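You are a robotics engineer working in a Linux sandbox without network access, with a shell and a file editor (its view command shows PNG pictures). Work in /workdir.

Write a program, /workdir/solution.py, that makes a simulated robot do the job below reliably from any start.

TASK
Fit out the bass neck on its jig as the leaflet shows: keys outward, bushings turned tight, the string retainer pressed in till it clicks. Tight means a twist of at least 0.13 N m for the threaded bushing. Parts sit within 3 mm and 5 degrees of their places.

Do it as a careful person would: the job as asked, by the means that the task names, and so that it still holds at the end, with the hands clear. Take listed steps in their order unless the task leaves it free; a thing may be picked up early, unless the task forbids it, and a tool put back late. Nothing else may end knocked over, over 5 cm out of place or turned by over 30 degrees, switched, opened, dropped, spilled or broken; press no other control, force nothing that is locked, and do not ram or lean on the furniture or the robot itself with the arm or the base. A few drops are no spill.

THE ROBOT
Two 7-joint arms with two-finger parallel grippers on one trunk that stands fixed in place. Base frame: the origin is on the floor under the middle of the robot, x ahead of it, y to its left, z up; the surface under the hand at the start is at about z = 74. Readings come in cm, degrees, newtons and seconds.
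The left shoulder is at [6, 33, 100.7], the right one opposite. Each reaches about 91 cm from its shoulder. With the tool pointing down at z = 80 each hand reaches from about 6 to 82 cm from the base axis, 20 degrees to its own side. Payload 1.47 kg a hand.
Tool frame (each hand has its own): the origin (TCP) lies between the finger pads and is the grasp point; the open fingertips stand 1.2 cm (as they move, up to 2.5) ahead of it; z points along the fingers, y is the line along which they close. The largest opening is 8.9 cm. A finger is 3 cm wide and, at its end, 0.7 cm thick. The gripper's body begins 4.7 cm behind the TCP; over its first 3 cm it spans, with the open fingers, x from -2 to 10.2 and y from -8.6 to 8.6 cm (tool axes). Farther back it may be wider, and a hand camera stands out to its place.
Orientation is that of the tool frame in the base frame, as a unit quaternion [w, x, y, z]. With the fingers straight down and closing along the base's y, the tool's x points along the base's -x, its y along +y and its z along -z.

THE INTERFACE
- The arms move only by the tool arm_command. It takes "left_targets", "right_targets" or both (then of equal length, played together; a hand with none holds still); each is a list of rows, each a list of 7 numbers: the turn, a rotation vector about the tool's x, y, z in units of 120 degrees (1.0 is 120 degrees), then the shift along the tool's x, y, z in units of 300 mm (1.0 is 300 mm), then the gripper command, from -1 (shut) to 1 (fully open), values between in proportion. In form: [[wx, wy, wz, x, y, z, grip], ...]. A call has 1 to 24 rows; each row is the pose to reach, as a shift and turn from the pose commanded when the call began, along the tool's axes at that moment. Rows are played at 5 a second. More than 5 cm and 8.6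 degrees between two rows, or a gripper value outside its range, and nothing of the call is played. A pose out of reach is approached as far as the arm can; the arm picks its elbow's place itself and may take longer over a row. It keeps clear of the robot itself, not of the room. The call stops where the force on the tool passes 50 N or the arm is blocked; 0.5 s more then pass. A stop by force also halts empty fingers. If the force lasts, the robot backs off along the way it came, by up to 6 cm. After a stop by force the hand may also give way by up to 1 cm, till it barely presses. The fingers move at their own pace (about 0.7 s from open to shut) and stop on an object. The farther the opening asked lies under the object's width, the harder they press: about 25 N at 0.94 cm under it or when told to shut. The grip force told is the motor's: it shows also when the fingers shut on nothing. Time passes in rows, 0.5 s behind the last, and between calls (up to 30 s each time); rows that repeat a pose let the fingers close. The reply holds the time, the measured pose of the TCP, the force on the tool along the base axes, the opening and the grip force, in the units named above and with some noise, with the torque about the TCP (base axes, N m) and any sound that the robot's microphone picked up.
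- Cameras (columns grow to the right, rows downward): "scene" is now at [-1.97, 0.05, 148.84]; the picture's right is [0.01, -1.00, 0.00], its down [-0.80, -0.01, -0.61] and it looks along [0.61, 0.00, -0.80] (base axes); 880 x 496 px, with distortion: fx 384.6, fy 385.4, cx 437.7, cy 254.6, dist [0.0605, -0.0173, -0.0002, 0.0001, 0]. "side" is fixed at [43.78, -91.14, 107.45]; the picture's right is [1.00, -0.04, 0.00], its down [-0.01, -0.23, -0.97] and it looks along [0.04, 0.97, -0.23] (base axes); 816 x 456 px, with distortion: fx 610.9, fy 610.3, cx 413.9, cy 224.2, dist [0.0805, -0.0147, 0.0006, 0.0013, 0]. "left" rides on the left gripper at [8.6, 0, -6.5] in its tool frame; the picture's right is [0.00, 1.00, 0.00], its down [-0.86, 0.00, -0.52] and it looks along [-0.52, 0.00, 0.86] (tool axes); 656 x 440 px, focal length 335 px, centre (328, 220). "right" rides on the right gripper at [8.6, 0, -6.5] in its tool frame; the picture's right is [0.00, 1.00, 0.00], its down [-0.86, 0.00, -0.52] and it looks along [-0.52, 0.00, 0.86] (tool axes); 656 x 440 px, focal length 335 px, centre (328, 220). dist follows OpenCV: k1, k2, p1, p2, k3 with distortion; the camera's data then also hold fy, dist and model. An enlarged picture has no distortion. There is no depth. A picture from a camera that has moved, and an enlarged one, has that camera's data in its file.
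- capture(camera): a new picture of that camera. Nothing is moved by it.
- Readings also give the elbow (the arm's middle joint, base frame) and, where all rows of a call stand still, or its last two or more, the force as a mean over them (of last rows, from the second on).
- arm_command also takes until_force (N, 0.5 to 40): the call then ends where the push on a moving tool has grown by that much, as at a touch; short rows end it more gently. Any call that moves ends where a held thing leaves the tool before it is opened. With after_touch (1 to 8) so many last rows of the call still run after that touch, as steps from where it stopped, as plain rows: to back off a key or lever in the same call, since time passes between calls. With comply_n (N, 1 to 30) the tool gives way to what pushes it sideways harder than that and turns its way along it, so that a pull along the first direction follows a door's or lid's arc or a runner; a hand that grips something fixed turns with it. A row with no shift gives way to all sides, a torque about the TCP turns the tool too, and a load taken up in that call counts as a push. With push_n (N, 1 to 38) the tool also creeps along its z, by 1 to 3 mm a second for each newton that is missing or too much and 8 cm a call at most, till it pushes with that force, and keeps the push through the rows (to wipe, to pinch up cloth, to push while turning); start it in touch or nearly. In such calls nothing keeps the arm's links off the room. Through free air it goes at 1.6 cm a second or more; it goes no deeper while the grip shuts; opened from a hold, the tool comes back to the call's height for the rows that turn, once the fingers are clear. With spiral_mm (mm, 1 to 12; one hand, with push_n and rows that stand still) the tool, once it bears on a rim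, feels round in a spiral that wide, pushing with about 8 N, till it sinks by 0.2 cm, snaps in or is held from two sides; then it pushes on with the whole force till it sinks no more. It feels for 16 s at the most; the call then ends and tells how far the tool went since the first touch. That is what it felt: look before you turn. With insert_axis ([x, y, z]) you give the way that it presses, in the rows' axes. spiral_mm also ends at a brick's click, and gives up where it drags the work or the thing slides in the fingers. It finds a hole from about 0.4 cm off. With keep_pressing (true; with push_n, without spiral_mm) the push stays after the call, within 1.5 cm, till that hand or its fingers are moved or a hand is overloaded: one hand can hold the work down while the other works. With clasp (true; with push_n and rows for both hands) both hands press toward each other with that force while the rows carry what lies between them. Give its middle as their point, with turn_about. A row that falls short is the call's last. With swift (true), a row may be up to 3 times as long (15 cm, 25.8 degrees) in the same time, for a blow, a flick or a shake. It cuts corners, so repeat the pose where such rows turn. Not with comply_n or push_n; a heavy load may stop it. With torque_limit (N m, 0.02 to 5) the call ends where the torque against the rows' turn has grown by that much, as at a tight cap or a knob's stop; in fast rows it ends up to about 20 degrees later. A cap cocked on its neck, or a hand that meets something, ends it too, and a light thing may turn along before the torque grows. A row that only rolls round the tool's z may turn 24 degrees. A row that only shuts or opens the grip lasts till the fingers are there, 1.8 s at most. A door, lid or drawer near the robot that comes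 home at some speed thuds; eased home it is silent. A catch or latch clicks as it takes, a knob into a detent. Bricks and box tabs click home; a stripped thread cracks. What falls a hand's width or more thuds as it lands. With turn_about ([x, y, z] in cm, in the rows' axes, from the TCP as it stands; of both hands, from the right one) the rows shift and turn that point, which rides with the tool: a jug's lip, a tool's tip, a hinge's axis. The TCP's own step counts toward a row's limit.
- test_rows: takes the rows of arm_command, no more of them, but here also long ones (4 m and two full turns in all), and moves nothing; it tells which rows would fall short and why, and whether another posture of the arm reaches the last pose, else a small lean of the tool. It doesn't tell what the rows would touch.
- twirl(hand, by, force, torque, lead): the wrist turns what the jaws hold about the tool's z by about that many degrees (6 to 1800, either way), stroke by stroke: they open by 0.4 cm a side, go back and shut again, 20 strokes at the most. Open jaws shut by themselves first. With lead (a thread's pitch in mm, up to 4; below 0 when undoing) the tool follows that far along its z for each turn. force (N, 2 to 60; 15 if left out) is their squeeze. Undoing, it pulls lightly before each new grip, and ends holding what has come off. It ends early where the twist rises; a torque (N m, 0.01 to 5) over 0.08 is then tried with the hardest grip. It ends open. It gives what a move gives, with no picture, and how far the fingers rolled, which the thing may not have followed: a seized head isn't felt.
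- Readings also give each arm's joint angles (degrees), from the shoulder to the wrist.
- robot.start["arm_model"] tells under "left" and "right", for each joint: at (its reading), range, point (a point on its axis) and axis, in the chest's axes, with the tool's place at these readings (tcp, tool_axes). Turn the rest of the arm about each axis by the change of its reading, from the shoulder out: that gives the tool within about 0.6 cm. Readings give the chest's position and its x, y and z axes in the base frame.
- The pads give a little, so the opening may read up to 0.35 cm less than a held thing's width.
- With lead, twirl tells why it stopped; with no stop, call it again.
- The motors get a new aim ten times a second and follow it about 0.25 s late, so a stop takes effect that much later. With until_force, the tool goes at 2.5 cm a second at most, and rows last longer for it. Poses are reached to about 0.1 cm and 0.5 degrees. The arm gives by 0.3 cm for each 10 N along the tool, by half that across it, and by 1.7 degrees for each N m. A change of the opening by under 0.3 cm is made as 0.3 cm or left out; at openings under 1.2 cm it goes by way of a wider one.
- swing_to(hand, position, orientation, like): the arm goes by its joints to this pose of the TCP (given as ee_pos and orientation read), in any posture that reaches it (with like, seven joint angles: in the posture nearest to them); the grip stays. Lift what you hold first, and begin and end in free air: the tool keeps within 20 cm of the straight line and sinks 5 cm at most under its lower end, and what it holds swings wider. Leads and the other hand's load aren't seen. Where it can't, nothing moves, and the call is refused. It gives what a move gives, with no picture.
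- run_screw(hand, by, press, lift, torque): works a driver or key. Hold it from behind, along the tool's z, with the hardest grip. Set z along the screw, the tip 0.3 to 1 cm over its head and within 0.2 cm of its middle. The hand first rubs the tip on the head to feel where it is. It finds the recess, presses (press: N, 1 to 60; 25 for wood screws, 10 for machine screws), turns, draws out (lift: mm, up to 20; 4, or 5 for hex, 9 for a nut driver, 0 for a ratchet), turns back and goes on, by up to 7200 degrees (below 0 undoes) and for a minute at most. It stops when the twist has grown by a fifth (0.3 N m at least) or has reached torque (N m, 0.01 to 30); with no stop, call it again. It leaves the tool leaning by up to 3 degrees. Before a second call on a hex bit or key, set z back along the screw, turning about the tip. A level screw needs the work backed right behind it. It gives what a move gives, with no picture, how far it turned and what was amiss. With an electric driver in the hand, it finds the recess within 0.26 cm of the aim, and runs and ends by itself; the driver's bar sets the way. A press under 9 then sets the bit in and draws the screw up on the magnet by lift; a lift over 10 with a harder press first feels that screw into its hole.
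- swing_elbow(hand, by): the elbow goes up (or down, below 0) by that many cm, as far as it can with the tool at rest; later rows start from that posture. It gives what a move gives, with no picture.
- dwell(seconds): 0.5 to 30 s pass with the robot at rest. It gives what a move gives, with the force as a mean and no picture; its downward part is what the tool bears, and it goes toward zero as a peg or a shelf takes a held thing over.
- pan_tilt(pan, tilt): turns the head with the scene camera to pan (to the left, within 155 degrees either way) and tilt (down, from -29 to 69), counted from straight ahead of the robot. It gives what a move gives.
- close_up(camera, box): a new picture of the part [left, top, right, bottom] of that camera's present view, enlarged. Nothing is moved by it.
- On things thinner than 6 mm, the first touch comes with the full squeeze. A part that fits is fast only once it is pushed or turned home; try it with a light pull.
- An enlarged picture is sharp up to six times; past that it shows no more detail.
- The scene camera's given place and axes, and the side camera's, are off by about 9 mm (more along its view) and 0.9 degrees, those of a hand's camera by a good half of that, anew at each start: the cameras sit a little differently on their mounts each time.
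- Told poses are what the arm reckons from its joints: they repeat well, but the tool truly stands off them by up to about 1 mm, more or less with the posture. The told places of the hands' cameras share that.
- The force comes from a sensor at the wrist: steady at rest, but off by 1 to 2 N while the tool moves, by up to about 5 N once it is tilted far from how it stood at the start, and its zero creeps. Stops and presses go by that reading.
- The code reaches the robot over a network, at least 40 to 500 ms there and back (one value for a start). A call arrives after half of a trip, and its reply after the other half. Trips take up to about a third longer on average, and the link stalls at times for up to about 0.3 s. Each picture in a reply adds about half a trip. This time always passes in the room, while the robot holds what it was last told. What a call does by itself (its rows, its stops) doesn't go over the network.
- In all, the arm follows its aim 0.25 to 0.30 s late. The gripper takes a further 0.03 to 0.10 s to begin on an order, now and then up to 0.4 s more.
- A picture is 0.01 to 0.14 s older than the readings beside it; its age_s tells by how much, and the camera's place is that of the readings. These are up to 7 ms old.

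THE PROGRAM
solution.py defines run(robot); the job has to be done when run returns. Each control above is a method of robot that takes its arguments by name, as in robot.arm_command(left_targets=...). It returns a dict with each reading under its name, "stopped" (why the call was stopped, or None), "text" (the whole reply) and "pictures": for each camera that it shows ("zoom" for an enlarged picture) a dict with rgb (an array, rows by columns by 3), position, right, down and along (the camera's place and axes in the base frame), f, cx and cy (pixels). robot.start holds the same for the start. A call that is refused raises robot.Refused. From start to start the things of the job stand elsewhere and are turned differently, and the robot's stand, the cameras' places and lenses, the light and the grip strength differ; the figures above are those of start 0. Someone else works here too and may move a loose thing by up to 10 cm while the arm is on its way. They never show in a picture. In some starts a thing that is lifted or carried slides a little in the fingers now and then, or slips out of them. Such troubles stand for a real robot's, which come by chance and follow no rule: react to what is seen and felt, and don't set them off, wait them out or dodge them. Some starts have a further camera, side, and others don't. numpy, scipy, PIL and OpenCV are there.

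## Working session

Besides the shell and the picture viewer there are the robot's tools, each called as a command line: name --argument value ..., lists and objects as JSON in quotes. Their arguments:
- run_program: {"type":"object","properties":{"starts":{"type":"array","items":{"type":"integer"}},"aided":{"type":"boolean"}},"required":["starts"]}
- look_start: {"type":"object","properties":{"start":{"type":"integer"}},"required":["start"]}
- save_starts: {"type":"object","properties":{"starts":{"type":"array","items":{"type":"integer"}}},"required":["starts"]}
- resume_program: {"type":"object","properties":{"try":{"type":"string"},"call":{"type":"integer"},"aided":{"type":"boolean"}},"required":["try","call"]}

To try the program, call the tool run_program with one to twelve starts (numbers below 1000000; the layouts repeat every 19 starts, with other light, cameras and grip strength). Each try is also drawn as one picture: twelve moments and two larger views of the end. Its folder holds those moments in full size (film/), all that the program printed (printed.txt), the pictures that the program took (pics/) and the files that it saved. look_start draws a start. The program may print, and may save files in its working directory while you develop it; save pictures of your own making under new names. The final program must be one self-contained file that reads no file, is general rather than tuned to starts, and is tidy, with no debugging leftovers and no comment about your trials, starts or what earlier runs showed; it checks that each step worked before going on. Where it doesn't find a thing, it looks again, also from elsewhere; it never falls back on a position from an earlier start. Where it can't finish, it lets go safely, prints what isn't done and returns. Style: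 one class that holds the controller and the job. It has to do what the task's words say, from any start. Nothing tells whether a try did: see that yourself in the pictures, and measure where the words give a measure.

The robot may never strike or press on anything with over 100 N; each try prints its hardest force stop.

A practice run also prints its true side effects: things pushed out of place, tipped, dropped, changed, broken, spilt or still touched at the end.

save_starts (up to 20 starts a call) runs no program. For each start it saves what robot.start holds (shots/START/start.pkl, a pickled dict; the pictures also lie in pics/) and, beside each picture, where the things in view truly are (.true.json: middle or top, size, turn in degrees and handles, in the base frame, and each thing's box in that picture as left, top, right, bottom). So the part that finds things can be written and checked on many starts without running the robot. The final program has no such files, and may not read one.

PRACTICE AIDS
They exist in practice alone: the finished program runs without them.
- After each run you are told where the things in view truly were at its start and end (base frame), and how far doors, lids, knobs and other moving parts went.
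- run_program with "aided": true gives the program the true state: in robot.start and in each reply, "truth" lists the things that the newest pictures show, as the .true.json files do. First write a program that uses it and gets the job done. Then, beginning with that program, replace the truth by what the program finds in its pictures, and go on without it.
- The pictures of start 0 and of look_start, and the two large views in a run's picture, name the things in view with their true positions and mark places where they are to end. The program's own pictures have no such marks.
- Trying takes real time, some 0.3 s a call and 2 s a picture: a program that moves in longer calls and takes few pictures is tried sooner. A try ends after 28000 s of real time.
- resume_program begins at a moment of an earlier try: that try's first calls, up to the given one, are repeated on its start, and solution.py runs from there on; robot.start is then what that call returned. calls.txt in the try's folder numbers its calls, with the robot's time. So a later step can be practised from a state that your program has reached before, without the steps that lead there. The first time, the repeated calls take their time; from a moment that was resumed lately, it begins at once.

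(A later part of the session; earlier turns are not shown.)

```bash
cd /workdir && cat src/d_motion.py src/e_finding.py
```

```text
# ------------------------------------------------------------------------- controller and job

class NeckFitter:
    """Drives both arms and does the job. A step that cannot be finished raises RuntimeError."""

    def __init__(self, robot):
        self.robot = robot
        self.state = dict(robot.start)
        self.aim = {hand: self.tool(hand) for hand in HANDS}
        self.opening = {hand: WIDE_OPEN for hand in HANDS}
        self.mount = {hand: CAMERA_MOUNT for hand in HANDS}
        self.jig = {}
        self.things = []
        self.surveyed = False
        self.ruled_out = []
        self.tried = []
        self.held = {}
        self.fitted = {}
        self.sounds = []

    # ------------------------------------------------------------------------- readings

    def call(self, control, **arguments):
        try:
            reply = getattr(self.robot, control)(**arguments)
        except self.robot.Refused as refusal:
            raise RuntimeError(f"{control} was refused: {refusal}") from refusal
        self.state.update(reply)
        if reply.get("heard"):
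            self.sounds.append(reply["heard"])
        return reply

    def tool(self, hand):
        w, x, y, z = self.state[hand + "_orientation"]
        return step([*self.state[hand + "_ee_pos"], *Rotation.from_quat([x, y, z, w]).as_rotvec(degrees=True)])

    def width(self, hand):
        return self.state[hand + "_width"]

    def force(self, hand):
        return np.array(self.state[hand + "_contact_force"])

    # ----------------------------------------------------------------------- kinematics

    def forward(self, hand, joints):
        """The tool's pose at these joint angles, and a point and the axis of each joint."""
        model = self.robot.start["arm_model"][hand]
        frame = np.eye(4)
        frame[:3] = np.c_[np.transpose(self.state["chest axes"]), self.state["chest position"]]
        points, axes = [], []
        for point, axis, turn in zip(model["point"], np.array(model["axis"]), joints - model["at"]):
            points.append(apply(frame, point))
            axes.append(frame[:3, :3] @ axis)
            joint = step([0, 0, 0, *axis / norm(axis) * turn])
            frame = frame @ moved(joint, *(point - apply(joint, point)))
        tool = np.eye(4)
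        tool[:3] = np.c_[np.transpose(model["tool_axes"]), model["tcp"]]
        return frame @ tool, np.array(points), np.array(axes)

    def posture(self, hand, target):
        """The elbow-up joint angles for a tool pose, or None where it is out of reach."""
        wrist, camera = apply(target, [(0, 0, -25), (9, 0, -7)])
        x, y, z = wrist - SHOULDER[hand]
        if norm([x, y, z]) > 76 or min(norm((each - SHOULDER[OTHER[hand]])[:2]) for each in (wrist, camera)) < KEEP_OFF:
            return None
        bearing = -SIDE[hand] * np.degrees(np.arctan2(y, x))
        bend = np.interp(np.hypot(x, y), [15, 70], [160, 50])
        roll = wrap(SIDE[hand] * yaw_of(target) + bearing + 180)
        joints = np.array([bearing, 100 - 0.75 * bend, 0, bend, 0, 60, roll])
        for _ in range(40):
            tool, points, axes = self.forward(hand, joints)
            miss = between(tool, target)
            miss = np.r_[tool[:3, :3] @ miss[:3], 20 * tool[:3, :3] @ np.radians(miss[3:])]
            if norm(miss) < 0.05:
                joints[6] = wrap(joints[6])
                limits = np.array(self.robot.start["arm_model"][hand]["range"])
                inside = (joints > limits[:, 0] + 8).all() and (joints < limits[:, 1] - 6).all()
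                return joints if inside and joints[3] > 36 else None
            jacobian = np.r_[np.cross(axes, tool[:3, 3] - points).T, 20 * axes.T]
            jacobian[:, 2] = 0
            change = np.degrees(jacobian.T @ np.linalg.solve(jacobian @ jacobian.T + 0.5 * np.eye(6), miss))
            joints += change * min(1, 20 / np.abs(change).max())
        return None

    # --------------------------------------------------------------------------- motion

    def send(self, hand, poses, **options):
        """Play tool poses as rows, and keep track of the pose that the arm is now told to hold."""
        grip = float(np.clip(2 * self.opening[hand] / WIDE_OPEN - 1, -1, 1))
        rows = [between(self.aim[hand], target) for target in poses]
        rows = [[*map(float, row[3:] / 120), *map(float, row[:3] / 30), grip] for row in rows]
        reply = self.call("arm_command", **{hand + "_targets": rows}, **options)
        reached = poses[-1]
        if reply["stopped"]:
            legs = zip([self.aim[hand], *poses], poses)
            reached = min((a @ step(share * between(a, b)) for a, b in legs for share in np.linspace(0, 1, 21)),
                          key=lambda each: norm(between(each, self.tool(hand)) * [1, 1, 1, 0.1, 0.1, 0.1]))
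        miss = between(reached, self.tool(hand))
        astray = norm(miss[:3]) > 0.15 or norm(miss[3:]) > 1
        self.aim[hand] = reached @ step(miss * (1 if astray else 0.25))
        return reply

    def move(self, hand, *targets, pace=4.0, **options):
        """Go along straight lines through the targets, pace cm to a row. False if stopped."""
        while targets:
            poses = []
            for start, target in zip([self.aim[hand], *targets], targets):
                change = between(start, target)
                count = int(np.ceil(max(norm(change[:3]) / pace, norm(change[3:]) / 8, 1e-3) - 1e-6))
                poses += [start @ step(change * (i + 1) / count) for i in range(count)]
            poses, targets = (poses + poses[-1:])[:24], poses[24:]
            if self.send(hand, poses, **options)["stopped"]:
                return False
        return True

    def grip(self, hand, opening):
        self.opening[hand] = opening
        self.send(hand, [self.aim[hand]] * 2)
        return self.width(hand)

    def swing(self, hand, target):
        """Take the empty hand to a pose in free air, in the elbow-up posture."""
        joints = self.posture(hand, target)
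        if joints is None:
            raise RuntimeError(f"the {hand} hand cannot reach {target[:3, 3].round()}")
        x, y, z, w = Rotation.from_matrix(target[:3, :3]).as_quat()
        self.call("swing_to", hand=hand, position=target[:3, 3].tolist(),
                  orientation=[float(v) for v in (w, x, y, z)], like=joints.tolist())
        self.aim[hand] = self.tool(hand)

    def rise(self, hand):
        """Draw the hand straight up into free air."""
        if self.aim[hand][2, 3] < TABLE + FREE_AIR - 1.5:
            self.move(hand, at_height(self.aim[hand], TABLE + FREE_AIR))

    def travel(self, hand, target):
        """Take the empty hand to a pose by way of free air, with the other hand out of its way."""
        self.park(OTHER[hand])
        self.rise(hand)
        low = target[2, 3] < TABLE + FREE_AIR - 1.5
        self.swing(hand, at_height(target, TABLE + FREE_AIR) if low else target)
        if low and not self.move(hand, target):
            raise RuntimeError(f"the {hand} hand met something on its way down")

    def park(self, hand):
        rest = downward(32, 45 * SIDE[hand], TABLE + 28, 120 * SIDE[hand])
        if norm(between(self.tool(hand), rest)[:3]) > 1:
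            self.rise(hand)
            self.swing(hand, rest)

    # -------------------------------------------------------------------------- pictures

    def look(self, hand, point=None, span=None):
        """A picture from a hand camera, enlarged round a point so that it is span cm high."""
        if point is None:
            picture = self.call("capture", camera=hand)["pictures"][hand]
        else:
            x, y, depth = apply(inv(self.tool(hand) @ self.mount[hand]), point)
            half = np.array([328, 220]) * np.clip(335 * span / depth / 440, 1 / 6, 1)
            middle = np.clip([328 + 335 * x / depth, 220 + 335 * y / depth], half, [656, 440] - half)
            box = [int(round(v)) for v in (*middle - half, *middle + half)]
            picture = self.call("close_up", camera=hand, box=box)["pictures"]["zoom"]
        axes = Rotation.from_matrix(np.c_[picture["right"], picture["down"], picture["along"]]).as_matrix()
        tool = self.tool(hand)
        tool[:3, :3] = axes @ CAMERA_MOUNT[:3, :3].T
        return SimpleNamespace(
            hand=hand, tool=tool, camera=tool @ self.mount[hand], rgb=picture["rgb"], f=picture["f"],
            centre=np.array([picture["cx"], picture["cy"]]) - 0.5,
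            soft=cv2.GaussianBlur(np.sqrt(picture["rgb"].astype(np.float32)), (0, 0), 0.9),
            fingers=[box_planes(*box) for box in hand_boxes(self.width(hand))[:-1]])

    def look_from(self, hand, options, point=None, span=None):
        """A picture from the first of the tool poses that the hand reaches with its elbow in free air."""
        for target in options:
            joints = self.posture(hand, target)
            if joints is not None and joints[1] > -55 and joints[3] < 160:
                with suppress(RuntimeError):
                    self.travel(hand, target)
                    return self.look(hand, point, span)
        raise RuntimeError(f"the {hand} hand cannot look from {options[0][:3, 3].round()}")

    def look_down(self, hand, point, span=None):
        """A picture from above: enlarged round the point, or a wide one with the fingers to one side."""
        height, aside = (24, 0) if span else (36, 5)
        options = [pose(*point, yaw * SIDE[hand] + 90, roll=180 + oblique) @ pose(0, 0, -height, roll=tilt)
                   @ pose(y=aside) @ inv(CAMERA_MOUNT)
                   for oblique, tilt in ((0, 0), (0, 15), (20, 0), (-20, 0)) for yaw in (180, 135, 90, 45, 0)]
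        return self.look_from(hand, options, point if span else None, span)

    def look_at(self, hand, point, yaw, height, span, aside=0.0):
        """An enlarged picture of a point, with the fingers pointing down from a height above it."""
        options = [downward(*point, yaw + turn) @ pose(pitch=lean) @ pose(0.6 * height - 4.7, aside, -height)
                   for turns in ((0, 40, -40, 80, -80), (120, -120, 180)) for lean in (0, 15, -15, 30) for turn in turns]
        return self.look_from(hand, options, point, span)

    # --------------------------------------------------------------------------- finding

    def find_jig(self):
        """Find the jig, then calibrate each hand's camera on the end of it that lies nearer."""
        for x, y in ((58, 17), (44, 17), (72, 17), (58, -5), (58, 35)):
            view = self.look_down("left", (x, y, TABLE))
            found = match([view], "jig", pose(z=TABLE), (x - 18, y - 25), (x + 18, y + 25), range(-111, -68, 3), 1)
            if found and found[0][1] > 0.6:
                break
        else:
            raise RuntimeError("the jig was not found")
        jig = refine([view], "jig", found[0][0]).pose
        for hand, along in (("left", 0), ("right", CRADLE)):
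            point, side = apply(jig, [along, 0, PLATE_TOP]), SIDE[hand]
            views = [self.look_at(hand, point, yaw * side, height, 13, aside * side)
                     for yaw, height, aside in ((200, 18, 8), (200, 13, -8), (110, 13, 0), (20, 13, 8), (20, 20, -8))]
            self.mount[hand], jig, support = calibrate(views, jig, along)
            if support < 0.5:
                raise RuntimeError(f"the {hand} camera could not be calibrated")
            self.jig[hand] = jig
        self.things = [SimpleNamespace(kind="jig", pose=self.jig["left"], fixed=True)]
        return self.things[0]

    def on_jig(self, along, across):
        return apply(self.jig["left"], [along, across, 0])

    def missing(self, kind):
        return LOOSE[kind].count - sum(thing.kind == kind for thing in self.things)

    def survey(self):
        """Find every loose thing afresh, looking from further places while any is missing."""
        rounds = ([("left", -12, -9), ("left", -3, 11), ("left", 13, -9), ("right", 37, -9), ("right", 33, 11)],
                  [("right", 44, 0), ("right", 24, -4), ("left", 2, -14), ("left", -20, 4), ("left", 14, 8)])
        corners = apply(self.jig["left"], WORK_AREA)[:, :2]
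        low, high = corners.min(axis=0), corners.max(axis=0)
        views = []
        for places in rounds:
            views += [self.look_down(hand, self.on_jig(along, across)) for hand, along, across in places]
            self.things = [thing for thing in self.things if thing.fixed]
            for kind in filter(self.missing, LOOSE):
                self.spot(views, kind, candidates(views, kind, low, high, 25, fallen=False))
            if not any(map(self.missing, GRASPS)):
                break
        for kind in filter(self.missing, GRASPS):
            self.search(views, kind, candidates(views, kind, low, high, 10, levels=LEVELS))
        self.surveyed = True

    def is_new(self, kind, frame, rivals):
        """Whether a place is neither known to be wrong nor taken by a thing of the rival kinds."""
        return not (any(covers(thing, frame[:3, 3], 0.3) for thing in self.things if thing.kind in rivals)
                    or any(kind == other and apart(frame, place) < 1.5 for other, place in self.ruled_out))

    def spot(self, views, kind, found):
        """Add the missing things of a kind that plainly lie on the table."""
        for frame, score in found:
            if self.missing(kind) and score > LOOSE[kind].least and self.is_new(kind, frame, ["jig", *GRASPS]):
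                fit = refine(views, kind, frame, ON_TABLE, 0.4, self.screens(), sway=SWAY)
                if fit.support > 0.55:
                    self.things.append(SimpleNamespace(kind=kind, pose=fit.pose, fixed=False))

    def search(self, views, kind, found):
        """Look closely at the likeliest places of a thing that has fallen over or onto others."""
        screens = self.screens()
        fits = [fit_loosely(views, kind, [frame], screens) for frame, _ in found if self.is_new(kind, frame, [kind])]
        places = [fit.pose for fit in sorted(fits, key=lambda fit: -fit.evidence)]
        for frame in islice((each for each in places if self.missing(kind) and self.is_new(kind, each, [kind])), 6):
            thing = SimpleNamespace(kind=kind, pose=frame, fixed=False)
            with suppress(RuntimeError):
                self.inspect("left" if frame[1, 3] > -5 else "right", thing)
                if self.is_new(kind, thing.pose, [kind]):
                    self.things.append(thing)

    def screens(self, *left_out):
        """The known things that may hide an edge, for the fitting functions."""
        return [(thing.pose, SHAPES[thing.kind].planes, 0.08) for thing in self.things
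                if not any(thing is each for each in left_out)]

    def close_views(self, hand, point, span):
        """Enlarged pictures of a point from all the sides that can be reached, by this hand first."""
        for each, yaw in product((hand, OTHER[hand]), (None, 90, 200)):
            with suppress(RuntimeError):
                yield self.look_at(each, point, yaw * SIDE[each], 13, span) if yaw else self.look_down(each, point, span)

    def inspect(self, hand, thing):
        """Look closely at a thing from several sides and correct its pose, however it lies."""
        kind, place, others = thing.kind, thing.pose[:2, 3], self.screens(thing)
        sights = self.close_views(hand, moved(thing.pose, z=0.5)[:3, 3], LOOSE[kind].span + 3)
        views = list(islice(sights, 2))
        starts = [thing.pose, *(frame for frame, _ in candidates(views[:1], kind, place - 2, place + 2, 1))]
        fit = best_fit(views, kind, starts, ON_TABLE, 0.3, others, sway=SWAY)
        if views and (fit.support < 0.72 or off_table(kind, fit.pose)):
            views += islice(sights, 1)
            spread = ANYHOW if off_table(kind, fit.pose) else ON_TABLE
            fit = refine(views, kind, fit.pose, spread, 0.3, others, sway=SWAY)
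            free = fit_anyhow(views, kind, thing.pose, others)
            if free.evidence > fit.evidence and (spread == ANYHOW or free.support > fit.support + 0.1):
                fit = free
        if fit.support < 0.6 or fit.pose[2, 3] < settled(kind, fit.pose)[2, 3] - 0.4:
            self.ruled_out.append((kind, thing.pose))
            raise RuntimeError(f"the {kind} is not where it was seen")
        thing.pose = fit.pose

    def nearest(self, kind, goal):
        """The loose thing of a kind that is the least way off a goal."""
        if not self.surveyed:
            self.survey()
        loose = [thing for thing in self.things if thing.kind == kind and not thing.fixed]
        if not loose:
            raise RuntimeError(f"no {kind} was found")
        return min(loose, key=lambda each: apart(each.pose, goal) - 100 * off_table(kind, each.pose)
                   + (kind == "head") * abs(wrap(yaw_of(each.pose) - yaw_of(goal))) / 10)
```

```bash
cd /workdir && cat src/f_handling.py
```

```text
    # -------------------------------------------------------------------------- planning

    def obstacles(self, *left_out):
        """Points on all known things, and on a fence round the work area that stands for the rest."""
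        (left, near, _), (right, far, _) = WORK_AREA
        rails = [np.linspace(a, b, 60) for z in (3, 6, 9) for a, b in (
            ((left - 5, near, z), (left - 5, far, z)), ((right + 5, near, z), (right + 5, far, z)),
            ((left, far + z / 2, z), (right, far + z / 2, z)))]
        return np.vstack([apply(self.jig["left"], np.vstack(rails)),
                          *(points_of(thing) for thing in self.things if not any(thing is each for each in left_out))])

    def wrist_roll(self, hand, tool):
        """The last joint's angle at a pose; None unless the hand also reaches the free air above it."""
        for target in (at_height(tool, TABLE + FREE_AIR), tool):
            joints = self.posture(hand, target)
            if joints is None or abs(joints[6]) > 150:
                return None
        return joints[6]

    def choose_grasp(self, hands, thing, uses, goals=(), frame=None):
        """The best grasp with which a hand can take the thing and bring it to one of the goals, if any.

        The thing lies at the frame if one is given. The grasp names its hand and its goal; it is
        None where there is no way. A grasp that has failed counts for less, and is left out after twice.
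        """
        frame = thing.pose if frame is None else frame
        obstacles, own = self.obstacles(thing), apply(frame, SHAPES[thing.kind].points)
        floor = TABLE + off_table(thing.kind, frame)
        options = [(grasp.cost + slant(frame @ grasp.hold), grasp) for grasp in GRASPS[thing.kind] if grasp.use in uses]
        best, least = None, np.inf
        for cost, grasp in sorted(options, key=lambda option: option[0]):
            if cost >= least:
                break
            tool = frame @ grasp.hold
            ends = [goal for goal in goals or [frame] if slant(goal @ grasp.hold) < np.inf]
            room = clearance(tool, grasp.opening, obstacles, floor) if ends else 0
            grazes = (clearance(moved(tool, z=z), grasp.opening, own, floor) < 0.06 for z in (0, 0.7, 1.4))
            if room < 0.08 or grasp.width and any(grazes):
                continue
            if "move" in uses:
                ends = [goal for goal in ends if clearance(goal @ grasp.hold, grasp.opening, obstacles, TABLE) > 0.08]
            for rank, hand in enumerate(hands):
                failures = sum(hand == other and norm(between(tool, each) * [1, 1, 1, 0.05, 0.05, 0.05]) < 1
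                               for other, each in self.tried)
                extra = rank / 2 + 4 * max(0, 0.6 - room) + (1.5 * failures if failures < 2 else np.inf)
                first = self.wrist_roll(hand, tool) if ends and cost + extra < least else None
                for goal in [] if first is None else ends:
                    last = self.wrist_roll(hand, goal @ grasp.hold)
                    total = np.inf if last is None else cost + extra + abs(last - first) / 150 + abs(last) / 500
                    if total < least:
                        best, least = SimpleNamespace(**vars(grasp), hand=hand, goal=goal, total=total), total
        return best

    def free_places(self, thing):
        """Groups of poses on the open bench where the thing could rest; the best first."""
        obstacles = KDTree(np.r_[self.obstacles(thing), seated_heads(self.jig["left"])][:, :2])

        def is_free(place):
            return obstacles.query(apply(place, SHAPES[thing.kind].points)[:, :2])[0].min() > 0.6

        if thing.kind == "neck":
            spots = [(-14, 0), (-16, 0), *product((13.5, 15, 17), (0, -4, -8))]
            places = [self.jig["left"] @ pose(along, across, 0, turn) for across, turn in spots for along in (0, 5, -5)]
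            return [[place] for place in filter(is_free, places)]
        places = [self.on_jig(along, across)[:2] for along in range(0, 30, 2) for across in (-15, -13, -11, -9, 9, 11)]
        needed = 7 if thing.kind == "head" else 4.5
        places.sort(key=lambda place: abs(place[1] - 2) / 30 + place[0] / 60 - min(obstacles.query(place)[0], needed))
        spins = [pose(yaw=spin) for spin in range(0, 360, LOOSE[thing.kind].symmetry)]
        restings = [max((resting @ spin for spin in spins), key=lambda each: each[2, :3] @ thing.pose[2, :3])
                    for resting in LOOSE[thing.kind].restings]
        restings.append(settled(thing.kind, moved(thing.pose, *-thing.pose[:3, 3])))
        return [list(filter(is_free, (pose(*place, 0, turn) @ resting for turn in range(0, 360, 45))))
                for resting in restings for place in places[:6:2]]

    def direct_grasp(self, thing, goals, frame=None):
        """A grasp to fit the thing at one of the goals or, where it is overturned, to hand it over."""
        frame = thing.pose if frame is None else frame
        if tilt_of(frame) > 45:
            return self.choose_grasp(["right"], thing, ["give"], frame=frame)
        return self.choose_grasp(HANDS if thing.kind == "neck" else ["left"], thing, ["fit"], goals, frame)

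    def moving_grasp(self, thing, goals):
        """A grasp to set the thing down in the open, if possible so that a direct grasp can follow."""
        for anyhow, group in product((False, True), self.free_places(thing)):
            places = [place for place in group if anyhow or self.direct_grasp(thing, goals, place)]
            grasp = places and self.choose_grasp(HANDS, thing, ["fit", "give", "move"], places)
            if grasp:
                grasp.use = "move"
                return grasp
        self.tried.clear()
        raise RuntimeError(f"neither hand can get at the {thing.kind}")

    def dragging_grasp(self, neck, goals):
        """A way to draw one end of the neck nearer, so that it turns about the other end and can be gripped."""
        jig, obstacles = KDTree(points_of(self.fitted["jig"])[:, :2]), self.obstacles(neck)
        ranked = []
        for use, pivot, sense in (("drag heel", 0, 1), ("drag headstock", CRADLE, -1)):
            for turn in np.arange(2, 22, 2) * sense * np.sign(neck.pose[1, 0]):
                place = neck.pose @ pose(pivot, 0, 0, turn) @ pose(-pivot)
                points = apply(place, SHAPES["neck"].points)
                if jig.query(points[:, :2])[0].min() < 1.2 or norm(way_out(points, obstacles)) > 1:
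                    break
                grasp = self.direct_grasp(neck, goals, place)
                ranked.append((grasp.total if grasp else points[:, 0].mean(), use, place))
        for _, use, place in sorted(ranked, key=lambda each: each[0]):
            if grasp := self.choose_grasp(HANDS, neck, [use], [place]):
                return grasp
        self.tried.clear()
        raise RuntimeError("the neck is out of reach")

    # -------------------------------------------------------------------------- handling

    def take(self, thing, plan):
        """Look at a thing, grip it as the plan then says and lift it clear. Returns the grasp."""
        hand = "left"
        with suppress(RuntimeError):
            hand = plan().hand
        self.inspect(hand, thing)
        grasp, others = plan(), self.screens(thing)
        hand, tool = grasp.hand, thing.pose @ grasp.hold
        self.tried.append((hand, tool))
        self.opening[hand] = grasp.opening
        self.travel(hand, moved(tool, z=4))
        view = self.look(hand, apply(tool, [0, 0, 2]), LOOSE[thing.kind].span)
        fit = refine([view], thing.kind, thing.pose, (0.3, 0.3, 0, 0, 0, 3), 0.25, others)
        if fit.support < 0.45:
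            raise RuntimeError(f"the {thing.kind} has moved")
        thing.pose = fit.pose
        if not self.move(hand, thing.pose @ grasp.hold, until_force=5):
            raise RuntimeError(f"the fingers met something over the {thing.kind}")
        self.grip(hand, 0)
        shift, origin = np.zeros(2), []
        if not off_table(thing.kind, thing.pose):
            shift = way_out(points_of(thing), self.obstacles(thing))
            origin = [moved(thing.pose, *shift)]
        self.held[hand] = SimpleNamespace(thing=thing, width=grasp.width, pose=inv(grasp.hold), origin=origin)
        self.check_hold(hand)
        start = self.aim[hand]
        sideways = [moved(start, z=0.15), moved(start, *shift, 0.15)] if shift.any() else []
        self.move(hand, *sideways, moved(start, *shift, 1.2), pace=1)
        self.check_hold(hand)
        self.tried.pop()
        self.ruled_out.clear()
        return grasp

    def check_hold(self, hand):
        held = self.held[hand]
        held.thing.pose = self.tool(hand) @ held.pose
        if not -0.3 < self.width(hand) - held.width < 0.25:
            raise RuntimeError(f"the {held.thing.kind} is not properly in the fingers")

    def sight_held(self, hand):
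        """Measure how the held thing sits in the fingers. Returns the view."""
        self.check_hold(hand)
        held = self.held[hand]
        kind = held.thing.kind
        view = self.look(hand, apply(self.tool(hand), [1, 0, 2.5]), LOOSE[kind].span)
        pads = view.tool @ pose(z=2)
        fit = refine([view], kind, view.tool @ held.pose, (0.1, 0.1, 0, 0, 0, 2), 0.15, axes=pads)
        slides = [(0, 0)] if fit.support > 0.7 else product((0, -0.7, 0.7), (0, 0.5, 1, 1.5))
        starts = [view.tool @ moved(held.pose, x, 0, z) for x, z in slides]
        slid = best_fit([view], kind, starts, (0.4, 0.1, 0.4, 2, 8, 8), 0.4, axes=pads)
        if slid.support > fit.support + 0.08 and slid.evidence > fit.evidence:
            fit = slid
        if fit.support < 0.5:
            raise RuntimeError(f"the {kind} has slipped in the fingers")
        held.pose, held.thing.pose = inv(view.tool) @ fit.pose, fit.pose
        return view

    def carry(self, hand, goal):
        """Bring the held thing to a pose, just high enough to clear what lies on the way."""
        held, start = self.held[hand], self.aim[hand]
        target = goal @ inv(held.pose)
        joints, now = self.posture(hand, target), self.state[hand + "_joint angles"]
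        if joints is None:
            raise RuntimeError(f"the {hand} hand cannot bring the {held.thing.kind} to its place")
        turn = SIDE[hand] * (joints[6] - now[6] - joints[0] + now[0])
        turn += wrap(yaw_of(target) - yaw_of(start) - turn)
        shift, lean = target[:3, 3] - start[:3, 3], between(start, pose(yaw=-turn) @ target)[3:]
        count = int(np.ceil(max(norm(shift) / 2.5, (abs(turn) + norm(lean)) / 7, 1)))
        path = []
        for share in np.arange(count + 1) / count:
            frame = pose(yaw=share * turn) @ start @ step([0, 0, 0, *share * lean])
            path.append(moved(frame, *(start[:3, 3] + share * shift - frame[:3, 3])))
        load = np.r_[apply(held.pose, SHAPES[held.thing.kind].points), box_corners(hand_boxes(held.width))]
        obstacles = self.obstacles(held.thing)
        margin = 2.8 if held.thing.kind == "neck" else 0.8
        lifts = [headroom(apply(frame, load), obstacles, margin) for frame in path]
        lifts = [max(lift - 1.5 * max(0, abs(i - k) - 1) for k, lift in enumerate(lifts)) for i in range(len(path))]
        arrived = self.move(hand, *(moved(frame, z=lift) for frame, lift in zip(path, lifts)), target, pace=3)
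        self.check_hold(hand)
        if not arrived or norm(between(self.tool(hand), target)[:3]) > 1:
            raise RuntimeError(f"the {held.thing.kind} was held up on its way")

    def lower(self, hand, goal, start, force=4):
        """Lower the held thing from a height over its goal till it touches. Returns its height then."""
        held = self.held[hand]
        target = goal @ inv(held.pose)
        self.move(hand, moved(target, z=start), pace=1.5)
        self.move(hand, moved(target, z=-0.4), pace=0.25, until_force=force)
        self.check_hold(hand)
        return held.thing.pose[2, 3] - goal[2, 3]

    def release(self, hand, spare=1.0):
        """Open the fingers a little. Returns the thing."""
        held = self.held.pop(hand)
        held.thing.pose = self.tool(hand) @ held.pose
        self.grip(hand, self.width(hand) + spare)
        return held.thing

    def put_down(self, hand, place):
        self.carry(hand, moved(place, z=1.8))
        self.lower(hand, place, 1.5)
        self.release(hand).pose = place
        self.rise(hand)

    def insert(self, hand, goal, rim, entered, force=4, base=None, parallax=0.0):
        """Put the held thing into its seat, trying round about while it lands on the rim.

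        Rim and entered are the thing's heights over the seat when it lies on the rim and when it is
        surely in. The seat's pose is corrected by the sight of the base that bears it, and returned.
        Parallax is how much farther from the camera the tool has to go than the picture tells.
        """
        for offset in [(0, 0), (0, 0), *circle(0.05, count=6), *circle(0.1, count=8)]:
            view, seat = self.sight_held(hand), goal
            if base:
                fit = refine([view], base.kind, base.pose, (0.1, 0.1, 0, 0, 0, 0.2), 0.15, self.screens(base))
                seat = fit.pose @ inv(base.pose) @ goal
            height = self.lower(hand, moved(seat, *offset - parallax * view.tool[:2, 0]), rim + 0.3, force)
            if height < entered:
                return seat
            self.move(hand, moved(self.aim[hand], z=max(0.5, rim + 0.7 - height)), pace=1)
        raise RuntimeError(f"the {self.held[hand].thing.kind} did not go in")

    def press(self, point, force):
        """Press on a point with the shut left fingertips. Returns how far over the point they stay."""
        tool = downward(*point, 180) @ pose(z=-tip_ahead(0))
        if apart(self.aim["left"], tool) > 3:
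            self.travel("left", at_height(tool, TABLE + FREE_AIR))
        self.move("left", at_height(self.aim["left"], max(self.aim["left"][2, 3], tool[2, 3] + 2.5)))
        self.grip("left", 0)
        self.move("left", moved(tool, z=2.5), moved(tool, z=1.0))
        self.send("left", [moved(tool, z=z) for z in np.linspace(1.0, -0.2 - GIVE * force, 24)], until_force=force)
        height = self.tool("left")[2, 3] - tool[2, 3]
        self.move("left", moved(tool, z=3))
        return height

    def move_into_the_open(self, thing, goals=()):
        grasp = self.take(thing, partial(self.moving_grasp, thing, goals))
        self.put_down(grasp.hand, grasp.goal)

    def clear_away(self, kind, frames, *kept):
        """Move the small loose things into the open that are in the way of a thing at these poses."""
        space = KDTree(np.vstack([apply(frame, SHAPES[kind].points) for frame in frames])[:, :2])
        for thing in self.things:
            small = thing.kind in GRASPS and thing.kind != "neck"
            loose = not (thing.fixed or any(thing is each for each in kept))
            if small and loose and space.query(points_of(thing)[:, :2])[0].min() < 1:
                self.move_into_the_open(thing)

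    def drag_nearer(self, neck, goals):
        """Press the shut fingertips on a neck that lies too far off to be gripped, and draw it in."""
        grasp = self.dragging_grasp(neck, goals)
        change = between(neck.pose, grasp.goal)
        places = [neck.pose @ step(share * change) for share in np.linspace(0, 1, 17)]
        self.clear_away("neck", places)
        tools = [place @ grasp.hold for place in places]
        self.opening[grasp.hand] = 0
        self.travel(grasp.hand, moved(tools[0], z=1))
        stroke = [tools[0], moved(tools[0], z=-0.8), *(moved(tool, z=-1.5) for tool in tools), moved(tools[-1], z=2)]
        if self.send(grasp.hand, stroke, until_force=35)["stopped"]:
            raise RuntimeError("the neck could not be drawn nearer")
        self.rise(grasp.hand)
        neck.pose = grasp.goal

    def fetch(self, thing, goals):
        """Get a loose thing into a hand that can bring it to one of the goals. Returns the hand and that goal."""
        for _ in range(4):
            grasp = self.take(thing, lambda: self.direct_grasp(thing, goals) or self.moving_grasp(thing, goals))
            if grasp.use == "fit":
                return grasp.hand, grasp.goal
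            if grasp.use == "give":
                self.hand_over()
                hold = inv(self.held["left"].pose)
                return "left", min(goals, key=lambda goal: abs(wrap(yaw_of(goal @ hold) - 175)))
            self.put_down(grasp.hand, grasp.goal)
        raise RuntimeError(f"neither hand can get at the {thing.kind}")

    def hand_over(self):
        """Pass an overturned thing from the right hand to the left hand, which takes it by its top."""
        held = self.held["right"]
        thing, turn = held.thing, angle(-held.pose[:3, 2], [0, 0, 1])
        place = np.clip(self.jig["left"][0, 3] - 10, 45, 56), 0, TABLE + np.interp(turn, [90, 180], [9, 20])
        giving = downward(*place, 90) @ pose(pitch=-turn / 2) @ pose(*-held.pose[:3, 3])
        if thing.pose[1, 3] > 0:
            self.carry("right", moved(thing.pose, *(place - thing.pose[:3, 3])))
        self.carry("right", giving @ held.pose)
        facing = giving @ pose(0, 0, 0, 180, -turn)
        grasp = min((each for each in GRASPS[thing.kind] if each.use == "fit"),
                    key=lambda each: norm(between(facing, thing.pose @ each.hold)[3:]))
        self.grip("left", grasp.width + 1.8)
        self.swing("left", thing.pose @ grasp.hold @ pose(0, 3, -7))
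        views = [self.look("left", thing.pose[:3, 3], LOOSE[thing.kind].span)]
        self.move("left", thing.pose @ grasp.hold @ pose(z=-2.5))
        views.append(self.look("left", thing.pose[:3, 3], LOOSE[thing.kind].span))
        self.check_hold("right")
        fingers = [(self.tool("right"), [box_planes(*box) for box in hand_boxes(held.width)], 0.08)]
        starts = [thing.pose, *(moved(thing.pose, *giving[:3, 2] * slide) for slide in (0.3, 0.6))]
        fit = best_fit(views, thing.kind, starts, (0.3, 0.3, 0.3, 4, 4, 4), 0.4, fingers)
        if fit.support < 0.5 or not self.move("left", fit.pose @ grasp.hold, until_force=4):
            raise RuntimeError(f"the {thing.kind} could not be handed over")
        self.grip("left", 0)
        self.held["left"] = SimpleNamespace(thing=thing, width=grasp.width, pose=inv(grasp.hold), origin=[])
        self.check_hold("left")
        self.release("right", 2)
        self.move("right", self.aim["right"] @ pose(z=-6))
        self.park("right")
        self.sight_held("left")

    def let_go(self):
        """Put down whatever the hands still hold, and raise them."""
        if len(self.held) == 2:
            self.release("left", 2)
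            self.move("left", self.aim["left"] @ pose(z=-6))
        for hand, held in list(self.held.items()):
            held.width = self.width(hand)
            if held.width > 0.2:
                with suppress(RuntimeError):
                    self.park(OTHER[hand])
                    for place in held.origin + sum(self.free_places(held.thing), []):
                        tool = place @ inv(held.pose)
                        if slant(tool) < np.inf and self.wrist_roll(hand, tool) is not None:
                            self.put_down(hand, place)
                            break
            if hand in self.held:
                self.release(hand)
        for hand in HANDS:
            self.rise(hand)
```

```bash
cd /workdir && cat src/g_job.py; cat dev/log.py dev/s1.py dev/x_drop.py; cat lg
```

```text
    # --------------------------------------------------------------------------- the job

    def fit_head(self, post):
        """Put a machine head into a pocket, its key pointing away from the jig's middle line."""
        jig = self.fitted["jig"]
        goal = jig.pose @ head_seat(*post)
        head = self.nearest("head", goal @ pose(y=-3))
        self.clear_away("head", [goal], head)
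        self.fetch(head, [goal])
        self.carry("left", moved(goal, z=1.4))
        self.insert("left", goal, PLATE_TOP - POCKET_FLOOR, 0.3, base=jig)
        self.release("left").pose = goal
        return head

    def check_seated(self, *names):
        """Look at fitted things from two sides. One that is out of its seat counts as loose again."""
        things = [self.fitted[name] for name in names]
        point = np.mean([thing.pose[:3, 3] for thing in things], axis=0) + [0, 0, 1]
        span = LOOSE[things[0].kind].span + 6
        views = [self.look_at("left", point, yaw, 16, span) for yaw in (90, 200)]
        for name, thing in zip(names, things):
            fit = refine(views, thing.kind, thing.pose, (0.3, 0.3, 0.3, 5, 5, 5), 0.3, self.screens(thing))
            if fit.support < 0.4 or norm(fit.pose[:3, 3] - thing.pose[:3, 3]) > 0.35 or tilt_of(fit.pose) > 5:
                self.fitted.pop(name).fixed = False
        if not all(name in self.fitted for name in names):
            raise RuntimeError(f"a {things[0].kind} is out of its seat")

    def fit_neck(self):
        """Lower the neck over the posts, with its heel in the cradle."""
        seat = pose(z=NECK_SEAT)
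        goals = [self.jig["left"] @ seat]
        neck = self.nearest("neck", goals[0])
        self.inspect("left", neck)
        if off_table("neck", neck.pose) or tilt_of(neck.pose) > 2:
            self.move_into_the_open(neck, goals)
        elif not self.choose_grasp(HANDS, neck, ["fit", "move"]):
            self.drag_nearer(neck, goals)
        self.check_seated(*(f"head {number}" for number in range(1, 5)))
        hand, _ = self.fetch(neck, goals)
        goal = self.jig[hand] @ seat
        self.sight_held(hand)
        if abs(wrap(yaw_of(neck.pose) - yaw_of(goal))) > 25:
            pivot = apply(goal, [NECK_BALANCE, -5, 6.5])
            for frame in (neck.pose, goal):
                self.held[hand].origin = []
                self.carry(hand, moved(frame, *pivot - apply(frame, [NECK_BALANCE, 0, 0])))
        self.carry(hand, moved(goal, z=6.5))
        self.insert(hand, goal, 4.2, 0.35)
        self.release(hand).pose = goals[0]
        self.rise(hand)
        if self.press(apply(neck.pose, [0, 0, HEADSTOCK_TOP]), 10) > 0.15:
            raise RuntimeError("the neck is not down on the machine heads")
        return neck

    def start_bushing(self, number):
        """Slide a bushing down a post, as far as its thread."""
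        head = self.fitted[f"head {number}"]
        seat = head.pose @ pose(z=BODY_TOP + HEADSTOCK_TOP - BARREL)
        bushing = self.nearest("bushing", seat)
        _, goal = self.fetch(bushing, [seat @ pose(yaw=turn) for turn in range(0, 360, 60)])
        rim = POST_TOP - BODY_TOP - HEADSTOCK_TOP + BARREL
        self.carry("left", moved(goal, z=rim + 0.9))
        goal = self.insert("left", goal, rim, 1.0, 6, head, parallax=0.13)
        self.release("left").pose = at_height(goal, bushing.pose[2, 3])
        return bushing

    def tighten_bushing(self, number):
        """Turn a bushing till the twist rises, and see that it is down on the headstock."""
        bushing = self.fitted[f"bushing {number}"]
        seat = at_height(bushing.pose, TABLE + NECK_SEAT + HEADSTOCK_TOP - BARREL)
        over = 1.03 + tip_ahead(1.7)
        if norm(self.aim["left"][:3, 3] - moved(bushing.pose, z=over)[:3, 3]) > 1:
            self.opening["left"] = 2.7
            self.travel("left", moved(downward(*bushing.pose[:3, 3], 150 + wrap(yaw_of(bushing.pose), 60)), z=over + 3))
        for _ in range(5):
            tool = downward(*seat[:2, 3], max(seat[2, 3], bushing.pose[2, 3]) + over, yaw_of(self.aim["left"]))
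            self.move("left", tool, until_force=5)
            stop = self.call("twirl", hand="left", by=1800, force=15, torque=TWIST, lead=0.9)["stopped"]
            self.aim["left"], self.opening["left"] = self.tool("left"), self.width("left")
            starts = [pose(*moved(seat, z=z)[:3, 3], yaw_of(self.aim["left"]) + 30) for z in (0, 0.4)]
            fit = best_fit([self.look("left", seat[:3, 3], 6)], "bushing", starts, (0.05, 0.05, 0.5, 0, 0, 10), 0.3,
                           self.screens(bushing))
            if fit.support < 0.5:
                break
            bushing.pose = moved(fit.pose, *(seat - fit.pose)[:2, 3])
            if "twist" in str(stop) and fit.pose[2, 3] < seat[2, 3] + 0.2:
                return bushing
            if stop:
                break
        raise RuntimeError("the bushing did not turn down tight")

    def fit_nut(self):
        """Put the nut into its slot and press it down."""
        neck = self.fitted["neck"]
        nut = self.nearest("nut", neck.pose)
        _, goal = self.fetch(nut, [neck.pose @ pose(NUT_SLOT, 0, SLOT_FLOOR, turn) for turn in (0, 180)])
        self.carry("left", moved(goal, z=1.6))
        goal = self.insert("left", goal, FRETBOARD_TOP - SLOT_FLOOR, 0.35, base=neck)
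        self.release("left").pose = goal
        if abs(self.press(apply(goal, [0, 0, 1.2]), 10)) > 0.25:
            raise RuntimeError("the nut is not down in its slot")
        return nut

    def fit_retainer(self):
        """Start the retainer's pin in the small hole and press it till it clicks."""
        neck = self.fitted["neck"]
        retainer = self.nearest("retainer", neck.pose)
        _, goal = self.fetch(retainer, [neck.pose @ pose(RETAINER_HOLE, 0, HEADSTOCK_TOP + 0.7, turn) for turn in ROUND])
        self.carry("left", moved(goal, z=1.7))
        self.sounds.clear()
        goal = self.insert("left", goal, 0.9, 0.45, 10, neck)
        self.release("left", 0.6).pose = goal
        for force in (30, 36, 40):
            height = self.press(apply(goal, [0, 0, 0.4]), force)
            if self.sounds and abs(height) < 0.3:
                return retainer
        raise RuntimeError("the retainer did not click")

    def steps(self):
        """The job's steps by name, in the leaflet's order. Each returns the thing that it has dealt with."""
        steps = {"jig": self.find_jig}
        for number, post in enumerate(POSTS, 1):
            steps[f"head {number}"] = partial(self.fit_head, post)
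        steps["neck"] = self.fit_neck
        for number in range(1, 5):
            steps[f"bushing {number}"] = partial(self.start_bushing, number)
            steps[f"tightening {number}"] = partial(self.tighten_bushing, number)
        return {**steps, "nut": self.fit_nut, "retainer": self.fit_retainer}

    def work(self):
        """Do the first step that is not done; after trouble, let go, look round afresh and try again."""
        steps, troubles = self.steps(), Counter()
        while (left := [name for name in steps if name not in self.fitted]) and troubles[left[0]] < TRIES:
            try:
                self.fitted[left[0]] = steps[left[0]]()
                self.fitted[left[0]].fixed = True
            except RuntimeError as trouble:
                print(f"{left[0]}: {trouble}")
                troubles[left[0]] += 1
                self.surveyed = False
                with suppress(RuntimeError):
                    self.let_go()
        for hand in HANDS:
            with suppress(RuntimeError):
                self.park(hand)
        print("Not done: " + ", ".join(left) if left else "The neck is fitted out.")


def run(robot):
    NeckFitter(robot).work()


# ---- dev hooks
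import pickle, time, os, sys, traceback
np.set_printoptions(precision=2, suppress=True, linewidth=200)
DEV = SimpleNamespace(n=0, pic=0, f=None, truth={})
_call, _refine, _look = NeckFitter.call, refine, NeckFitter.look
def call(self, control, **a):
    DEV.f = self; DEV.n += 1
    r = _call(self, control, **a)
    for t in r.get('truth', []): DEV.truth[(t['name'], tuple(t['centre']))] = t
    if control in ('capture', 'close_up'): return r
    h = a.get('hand') or ('left' if 'left_targets' in a else 'right')
    T = self.tool(h)
    o = {k: v for k, v in a.items() if k not in ('left_targets', 'right_targets', 'hand', 'position', 'orientation', 'like')}
    import sys
    who = '<'.join(sys._getframe(i).f_code.co_name for i in (2, 3, 4) if sys._getframe(i - 1).f_code.co_name != 'run' and sys._getframe(i).f_code.co_name not in ('send','w')) if True else ''
    print('#%d %.0fs %s %s %s n=%d' % (DEV.n, r['time'], who, control[:5], h[0], len(a.get(h + '_targets', []))), o or '', T[:3, 3], 'yaw %.1f tilt %.1f w %.2f' % (yaw_of(T), angle(T[:3, 2], [0, 0, -1]), r[h + '_width']), 'F', r[h + '_contact_force'],
          'q', np.round(r[h + '_joint angles']).astype(int).tolist(), 'M', r[h + '_wrist_torque'], (r['stopped'] or '').replace('the force on the tool changed by as much as was asked','TOUCH').split('; the commanded pose')[0])
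    extra = [l for l in r['text'].split('\n') if not l.startswith(('time', 'left_', 'right_', 'chest', 'head pan', 'truth')) and len(l) < 500 and l.strip() and l.strip() != str(r['stopped']).strip()]
    ks = [k for k in r if not k.startswith(('left_', 'right_', 'left joints', 'right joints', 'stopped in', 'stops so far')) and k not in ('time', 'stopped', 'text', 'pictures', 'truth', 'chest position', 'chest axes', 'head pan, tilt')]
    if ks: print('    ', {k: r[k] for k in ks})
    return r
def look(self, hand, point=None, span=None):
    v = _look(self, hand, point, span); DEV.pic += 1; v.n = DEV.n
    d = dict(vars(v)); del d['soft']; pickle.dump(d, open('v%03d.pkl' % DEV.n, 'wb'))
    return v
def note(tag, who, views, kind, frame, fit, spread, reach, others, axes):
    T = fit.pose
    d = between(frame, T) if axes is None else np.r_[(inv(axes) @ T)[:3, 3] - (inv(axes) @ frame)[:3, 3], axes[:3, :3].T @ frame[:3, :3] @ between(frame, T)[3:]]
    print('  ', tag, who, kind, [v.n for v in views], 'sup %.2f ev %.0f' % (fit.support, fit.evidence), T[:3, 3], 'yaw %.1f tilt %.0f' % (yaw_of(T), tilt_of(T)), 'd', d)
    pickle.dump(dict(who=who, kind=kind, frame=frame, T=T, spread=spread, reach=reach, others=others, axes=axes, views=[v.n for v in views]), open('f%03d_%s_%d.pkl' % (DEV.n, kind, len([f for f in os.listdir('.') if f.startswith('f%03d_' % DEV.n)])), 'wb'))
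def refine(views, kind, frame, spread=ON_TABLE, reach=0.3, others=(), axes=None, sway=0.0):
    fit = _refine(views, kind, frame, spread, reach, others, axes, sway)
    who = sys._getframe(1).f_code.co_name
    if who not in ('<genexpr>', '<listcomp>'): note('fit', who, views, kind, frame, fit, spread, reach, others, axes)
    return fit
NeckFitter.call, NeckFitter.look = call, look
_best = best_fit
def best_fit(views, kind, starts, spread, reach, others=(), axes=None, sway=0.0):
    fit = _best(views, kind, starts, spread, reach, others, axes, sway)
    note('best', sys._getframe(1).f_code.co_name, views, kind, starts[0], fit, spread, reach, others, axes)
    return fit
_take, _sight = NeckFitter.take, NeckFitter.sight_held
def take(self, thing, plan):
    def p():
        t = time.time(); g = plan(); T = thing.pose @ g.hold
        print('   plan', thing.kind, g.use, g.hand, 'w %.1f o %.1f' % (g.width, g.opening), 'lean %.0f roll %.0f' % (angle(T[:3, 2], [0, 0, -1]), np.degrees(np.arcsin(T[2, 1]))), 'to', g.goal[:3, 3], 'tilt %.0f' % tilt_of(g.goal), '%.1fs' % (time.time() - t)); return g
    return _take(self, thing, p)
def sight_held(self, hand):
    before = self.held[hand].pose; v = _sight(self, hand); after = self.held[hand].pose; d = after[:3, 3] - before[:3, 3]; r = before[:3, :3] @ between(before, after)[3:]
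    if norm(d) > .2 or norm(r) > 2: print('   SLID', d, r)
    return v
NeckFitter.take, NeckFitter.sight_held = take, sight_held
def dump(f):
    pickle.dump(dict(mount=f.mount, jig=f.jig, things=f.things, held=f.held, opening=f.opening, fitted=f.fitted, surveyed=f.surveyed), open('state%03d.pkl' % DEV.n, 'wb'))
def wrapm(name):
    fn = getattr(NeckFitter, name, None)
    if fn is None: return
    def w(self, *a, **k):
        dump(self); print('==', name, a, 'call', DEV.n)
        out = fn(self, *a, **k)
        if name == 'survey': print('   things', [(t.kind, t.pose[:2, 3].round(1).tolist(), round(yaw_of(t.pose))) for t in self.things if not t.fixed])
        if name == 'find_jig': print('   jig', [(J[:2, 3], round(float(yaw_of(J)), 2), between(CAMERA_MOUNT, self.mount[h])) for h, J in self.jig.items()])
        return out
    setattr(NeckFitter, name, w)
for _n in ('find_jig', 'survey', 'fit_head', 'fit_neck', 'start_bushing', 'tighten_bushing', 'fit_nut', 'fit_retainer'): wrapm(_n)
def wrapr(name):
    fn = getattr(NeckFitter, name)
    def w(self, *a, **k):
        out = fn(self, *a, **k); print('   ->', name, np.round(out, 3)); return out
    setattr(NeckFitter, name, w)
for _n in ('press', 'lower'): wrapr(_n)
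_run = run
def run(robot):
    import sys, io
    real = sys.stdout; sys.stdout = open('log.txt', 'w', buffering=1); t = time.time()
    try: (globals().get('dev_run') or _run)(robot)
    except Exception: traceback.print_exc(file=sys.stdout)
    finally: sys.stdout.close(); sys.stdout = real
    L = open('log.txt').read().split('\n')
    print('real %.0fs' % (time.time() - t), '|'.join(l[:90] for l in L if l and not l.startswith(('#', '  ', '==', 'Traceb')))[-400:])
def restore(robot, path):
    f = NeckFitter(robot); s = pickle.load(open(path, 'rb')); vars(f).update(s); DEV.n = int(path[-7:-4]); return f
SEED = 200
def SCHEDULE(s):
    d = dict(bushing=(2, (.5, 1)), nut=(1, (.4, 1)), retainer=(1 + s % 2, (.4, 1)))
    if s % 2: d['neck'] = (1, (.4, 1))
    return d
SKIP = ()
AGAIN = 100
# practice only: open the fingers in mid carry to test the recovery
START = int(os.getcwd().split('start')[-1]) if 'start' in os.getcwd() else 0
RNG = np.random.default_rng(START + SEED)
PLAN = {k: [n, RNG.uniform(*r)] for k, (n, r) in SCHEDULE(START).items()}
_carry, _call2 = NeckFitter.carry, NeckFitter.call
DEV.drop = None
def carry(self, hand, goal):
    k = self.held[hand].thing.kind
    if k in PLAN and sys._getframe(1).f_code.co_name not in ('put_down',):
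        PLAN[k][0] -= 1
        if PLAN[k][0] == 0:
            DEV.drop = PLAN[k][1]; PLAN[k] = [AGAIN, RNG.uniform(*SCHEDULE(START)[k][1])]
    return _carry(self, hand, goal)
def call2(self, control, **a):
    if DEV.drop and control == 'arm_command':
        key = [k for k in a if k.endswith('_targets')][0]; h = key[:-8]; rows = a[key]
        k = min(len(rows) - 1, int(DEV.drop * len(rows))); DEV.drop = None
        g = 2 * (self.width(h) + 1.6) / WIDE_OPEN - 1
        rows = [r[:6] + [g if i >= k - 1 else r[6]] for i, r in enumerate(rows[:k + 1])]
        _call2(self, control, **{key: rows})
        kind = self.held[h].thing.kind
        _call2(self, control, **{key: [[0, 0, 0, 0, 0, -0.1, g]] * 2})
        r = _call2(self, control, **{key: [[0, 0, 0, 0, 0, 0, -1]] * 2})
        self.aim[h] = self.tool(h)
        t = self.robot.capture(camera='scene').get('truth', [])
        print('   DROPPED', kind, 'at', self.tool(h)[:3, 3], [(x['name'][:6], x['centre'], x.get('yaw'), x.get('tilt')) for x in t if kind in x['name']])
        return dict(r, stopped='the held thing left the tool')
    return _call2(self, control, **a)
NeckFitter.carry, NeckFitter.call = carry, call2
_steps = NeckFitter.steps
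NeckFitter.steps = lambda self: {k: v for k, v in _steps(self).items() if k not in SKIP}
if 'neck' in SKIP:
    _steps2 = NeckFitter.steps
    NeckFitter.steps = lambda self: {**_steps2(self), 'check': lambda: (self.check_seated(*(f'head {n}' for n in range(1, 5))), self.fitted['jig'])[1]}
#!/bin/sh
# lg RUN[:start] [from-pattern] : compact log
R=$(echo $1 | cut -d: -f1); S=$(echo $1: | cut -d: -f2); [ -z "$S" ] && S='*'
cat /workdir/runs/$(printf %03d $R)_start$S/log.txt | sed -n "/${2:-.}/,\$p" | grep -v "swing<travel\|swing<park\|<rise\|genexpr\|move<travel" | sed 's/ arm_c//; s/ q \[.*\] M \[[^]]*\]//; s/stopped in row \([0-9]*\) ([a-z]* hand): /r\1 /; s/until_force/uf/; s/  */ /g; s/-0\. /0 /g; s/ 0\. / 0 /g' | cut -c1-${3:-200}
```

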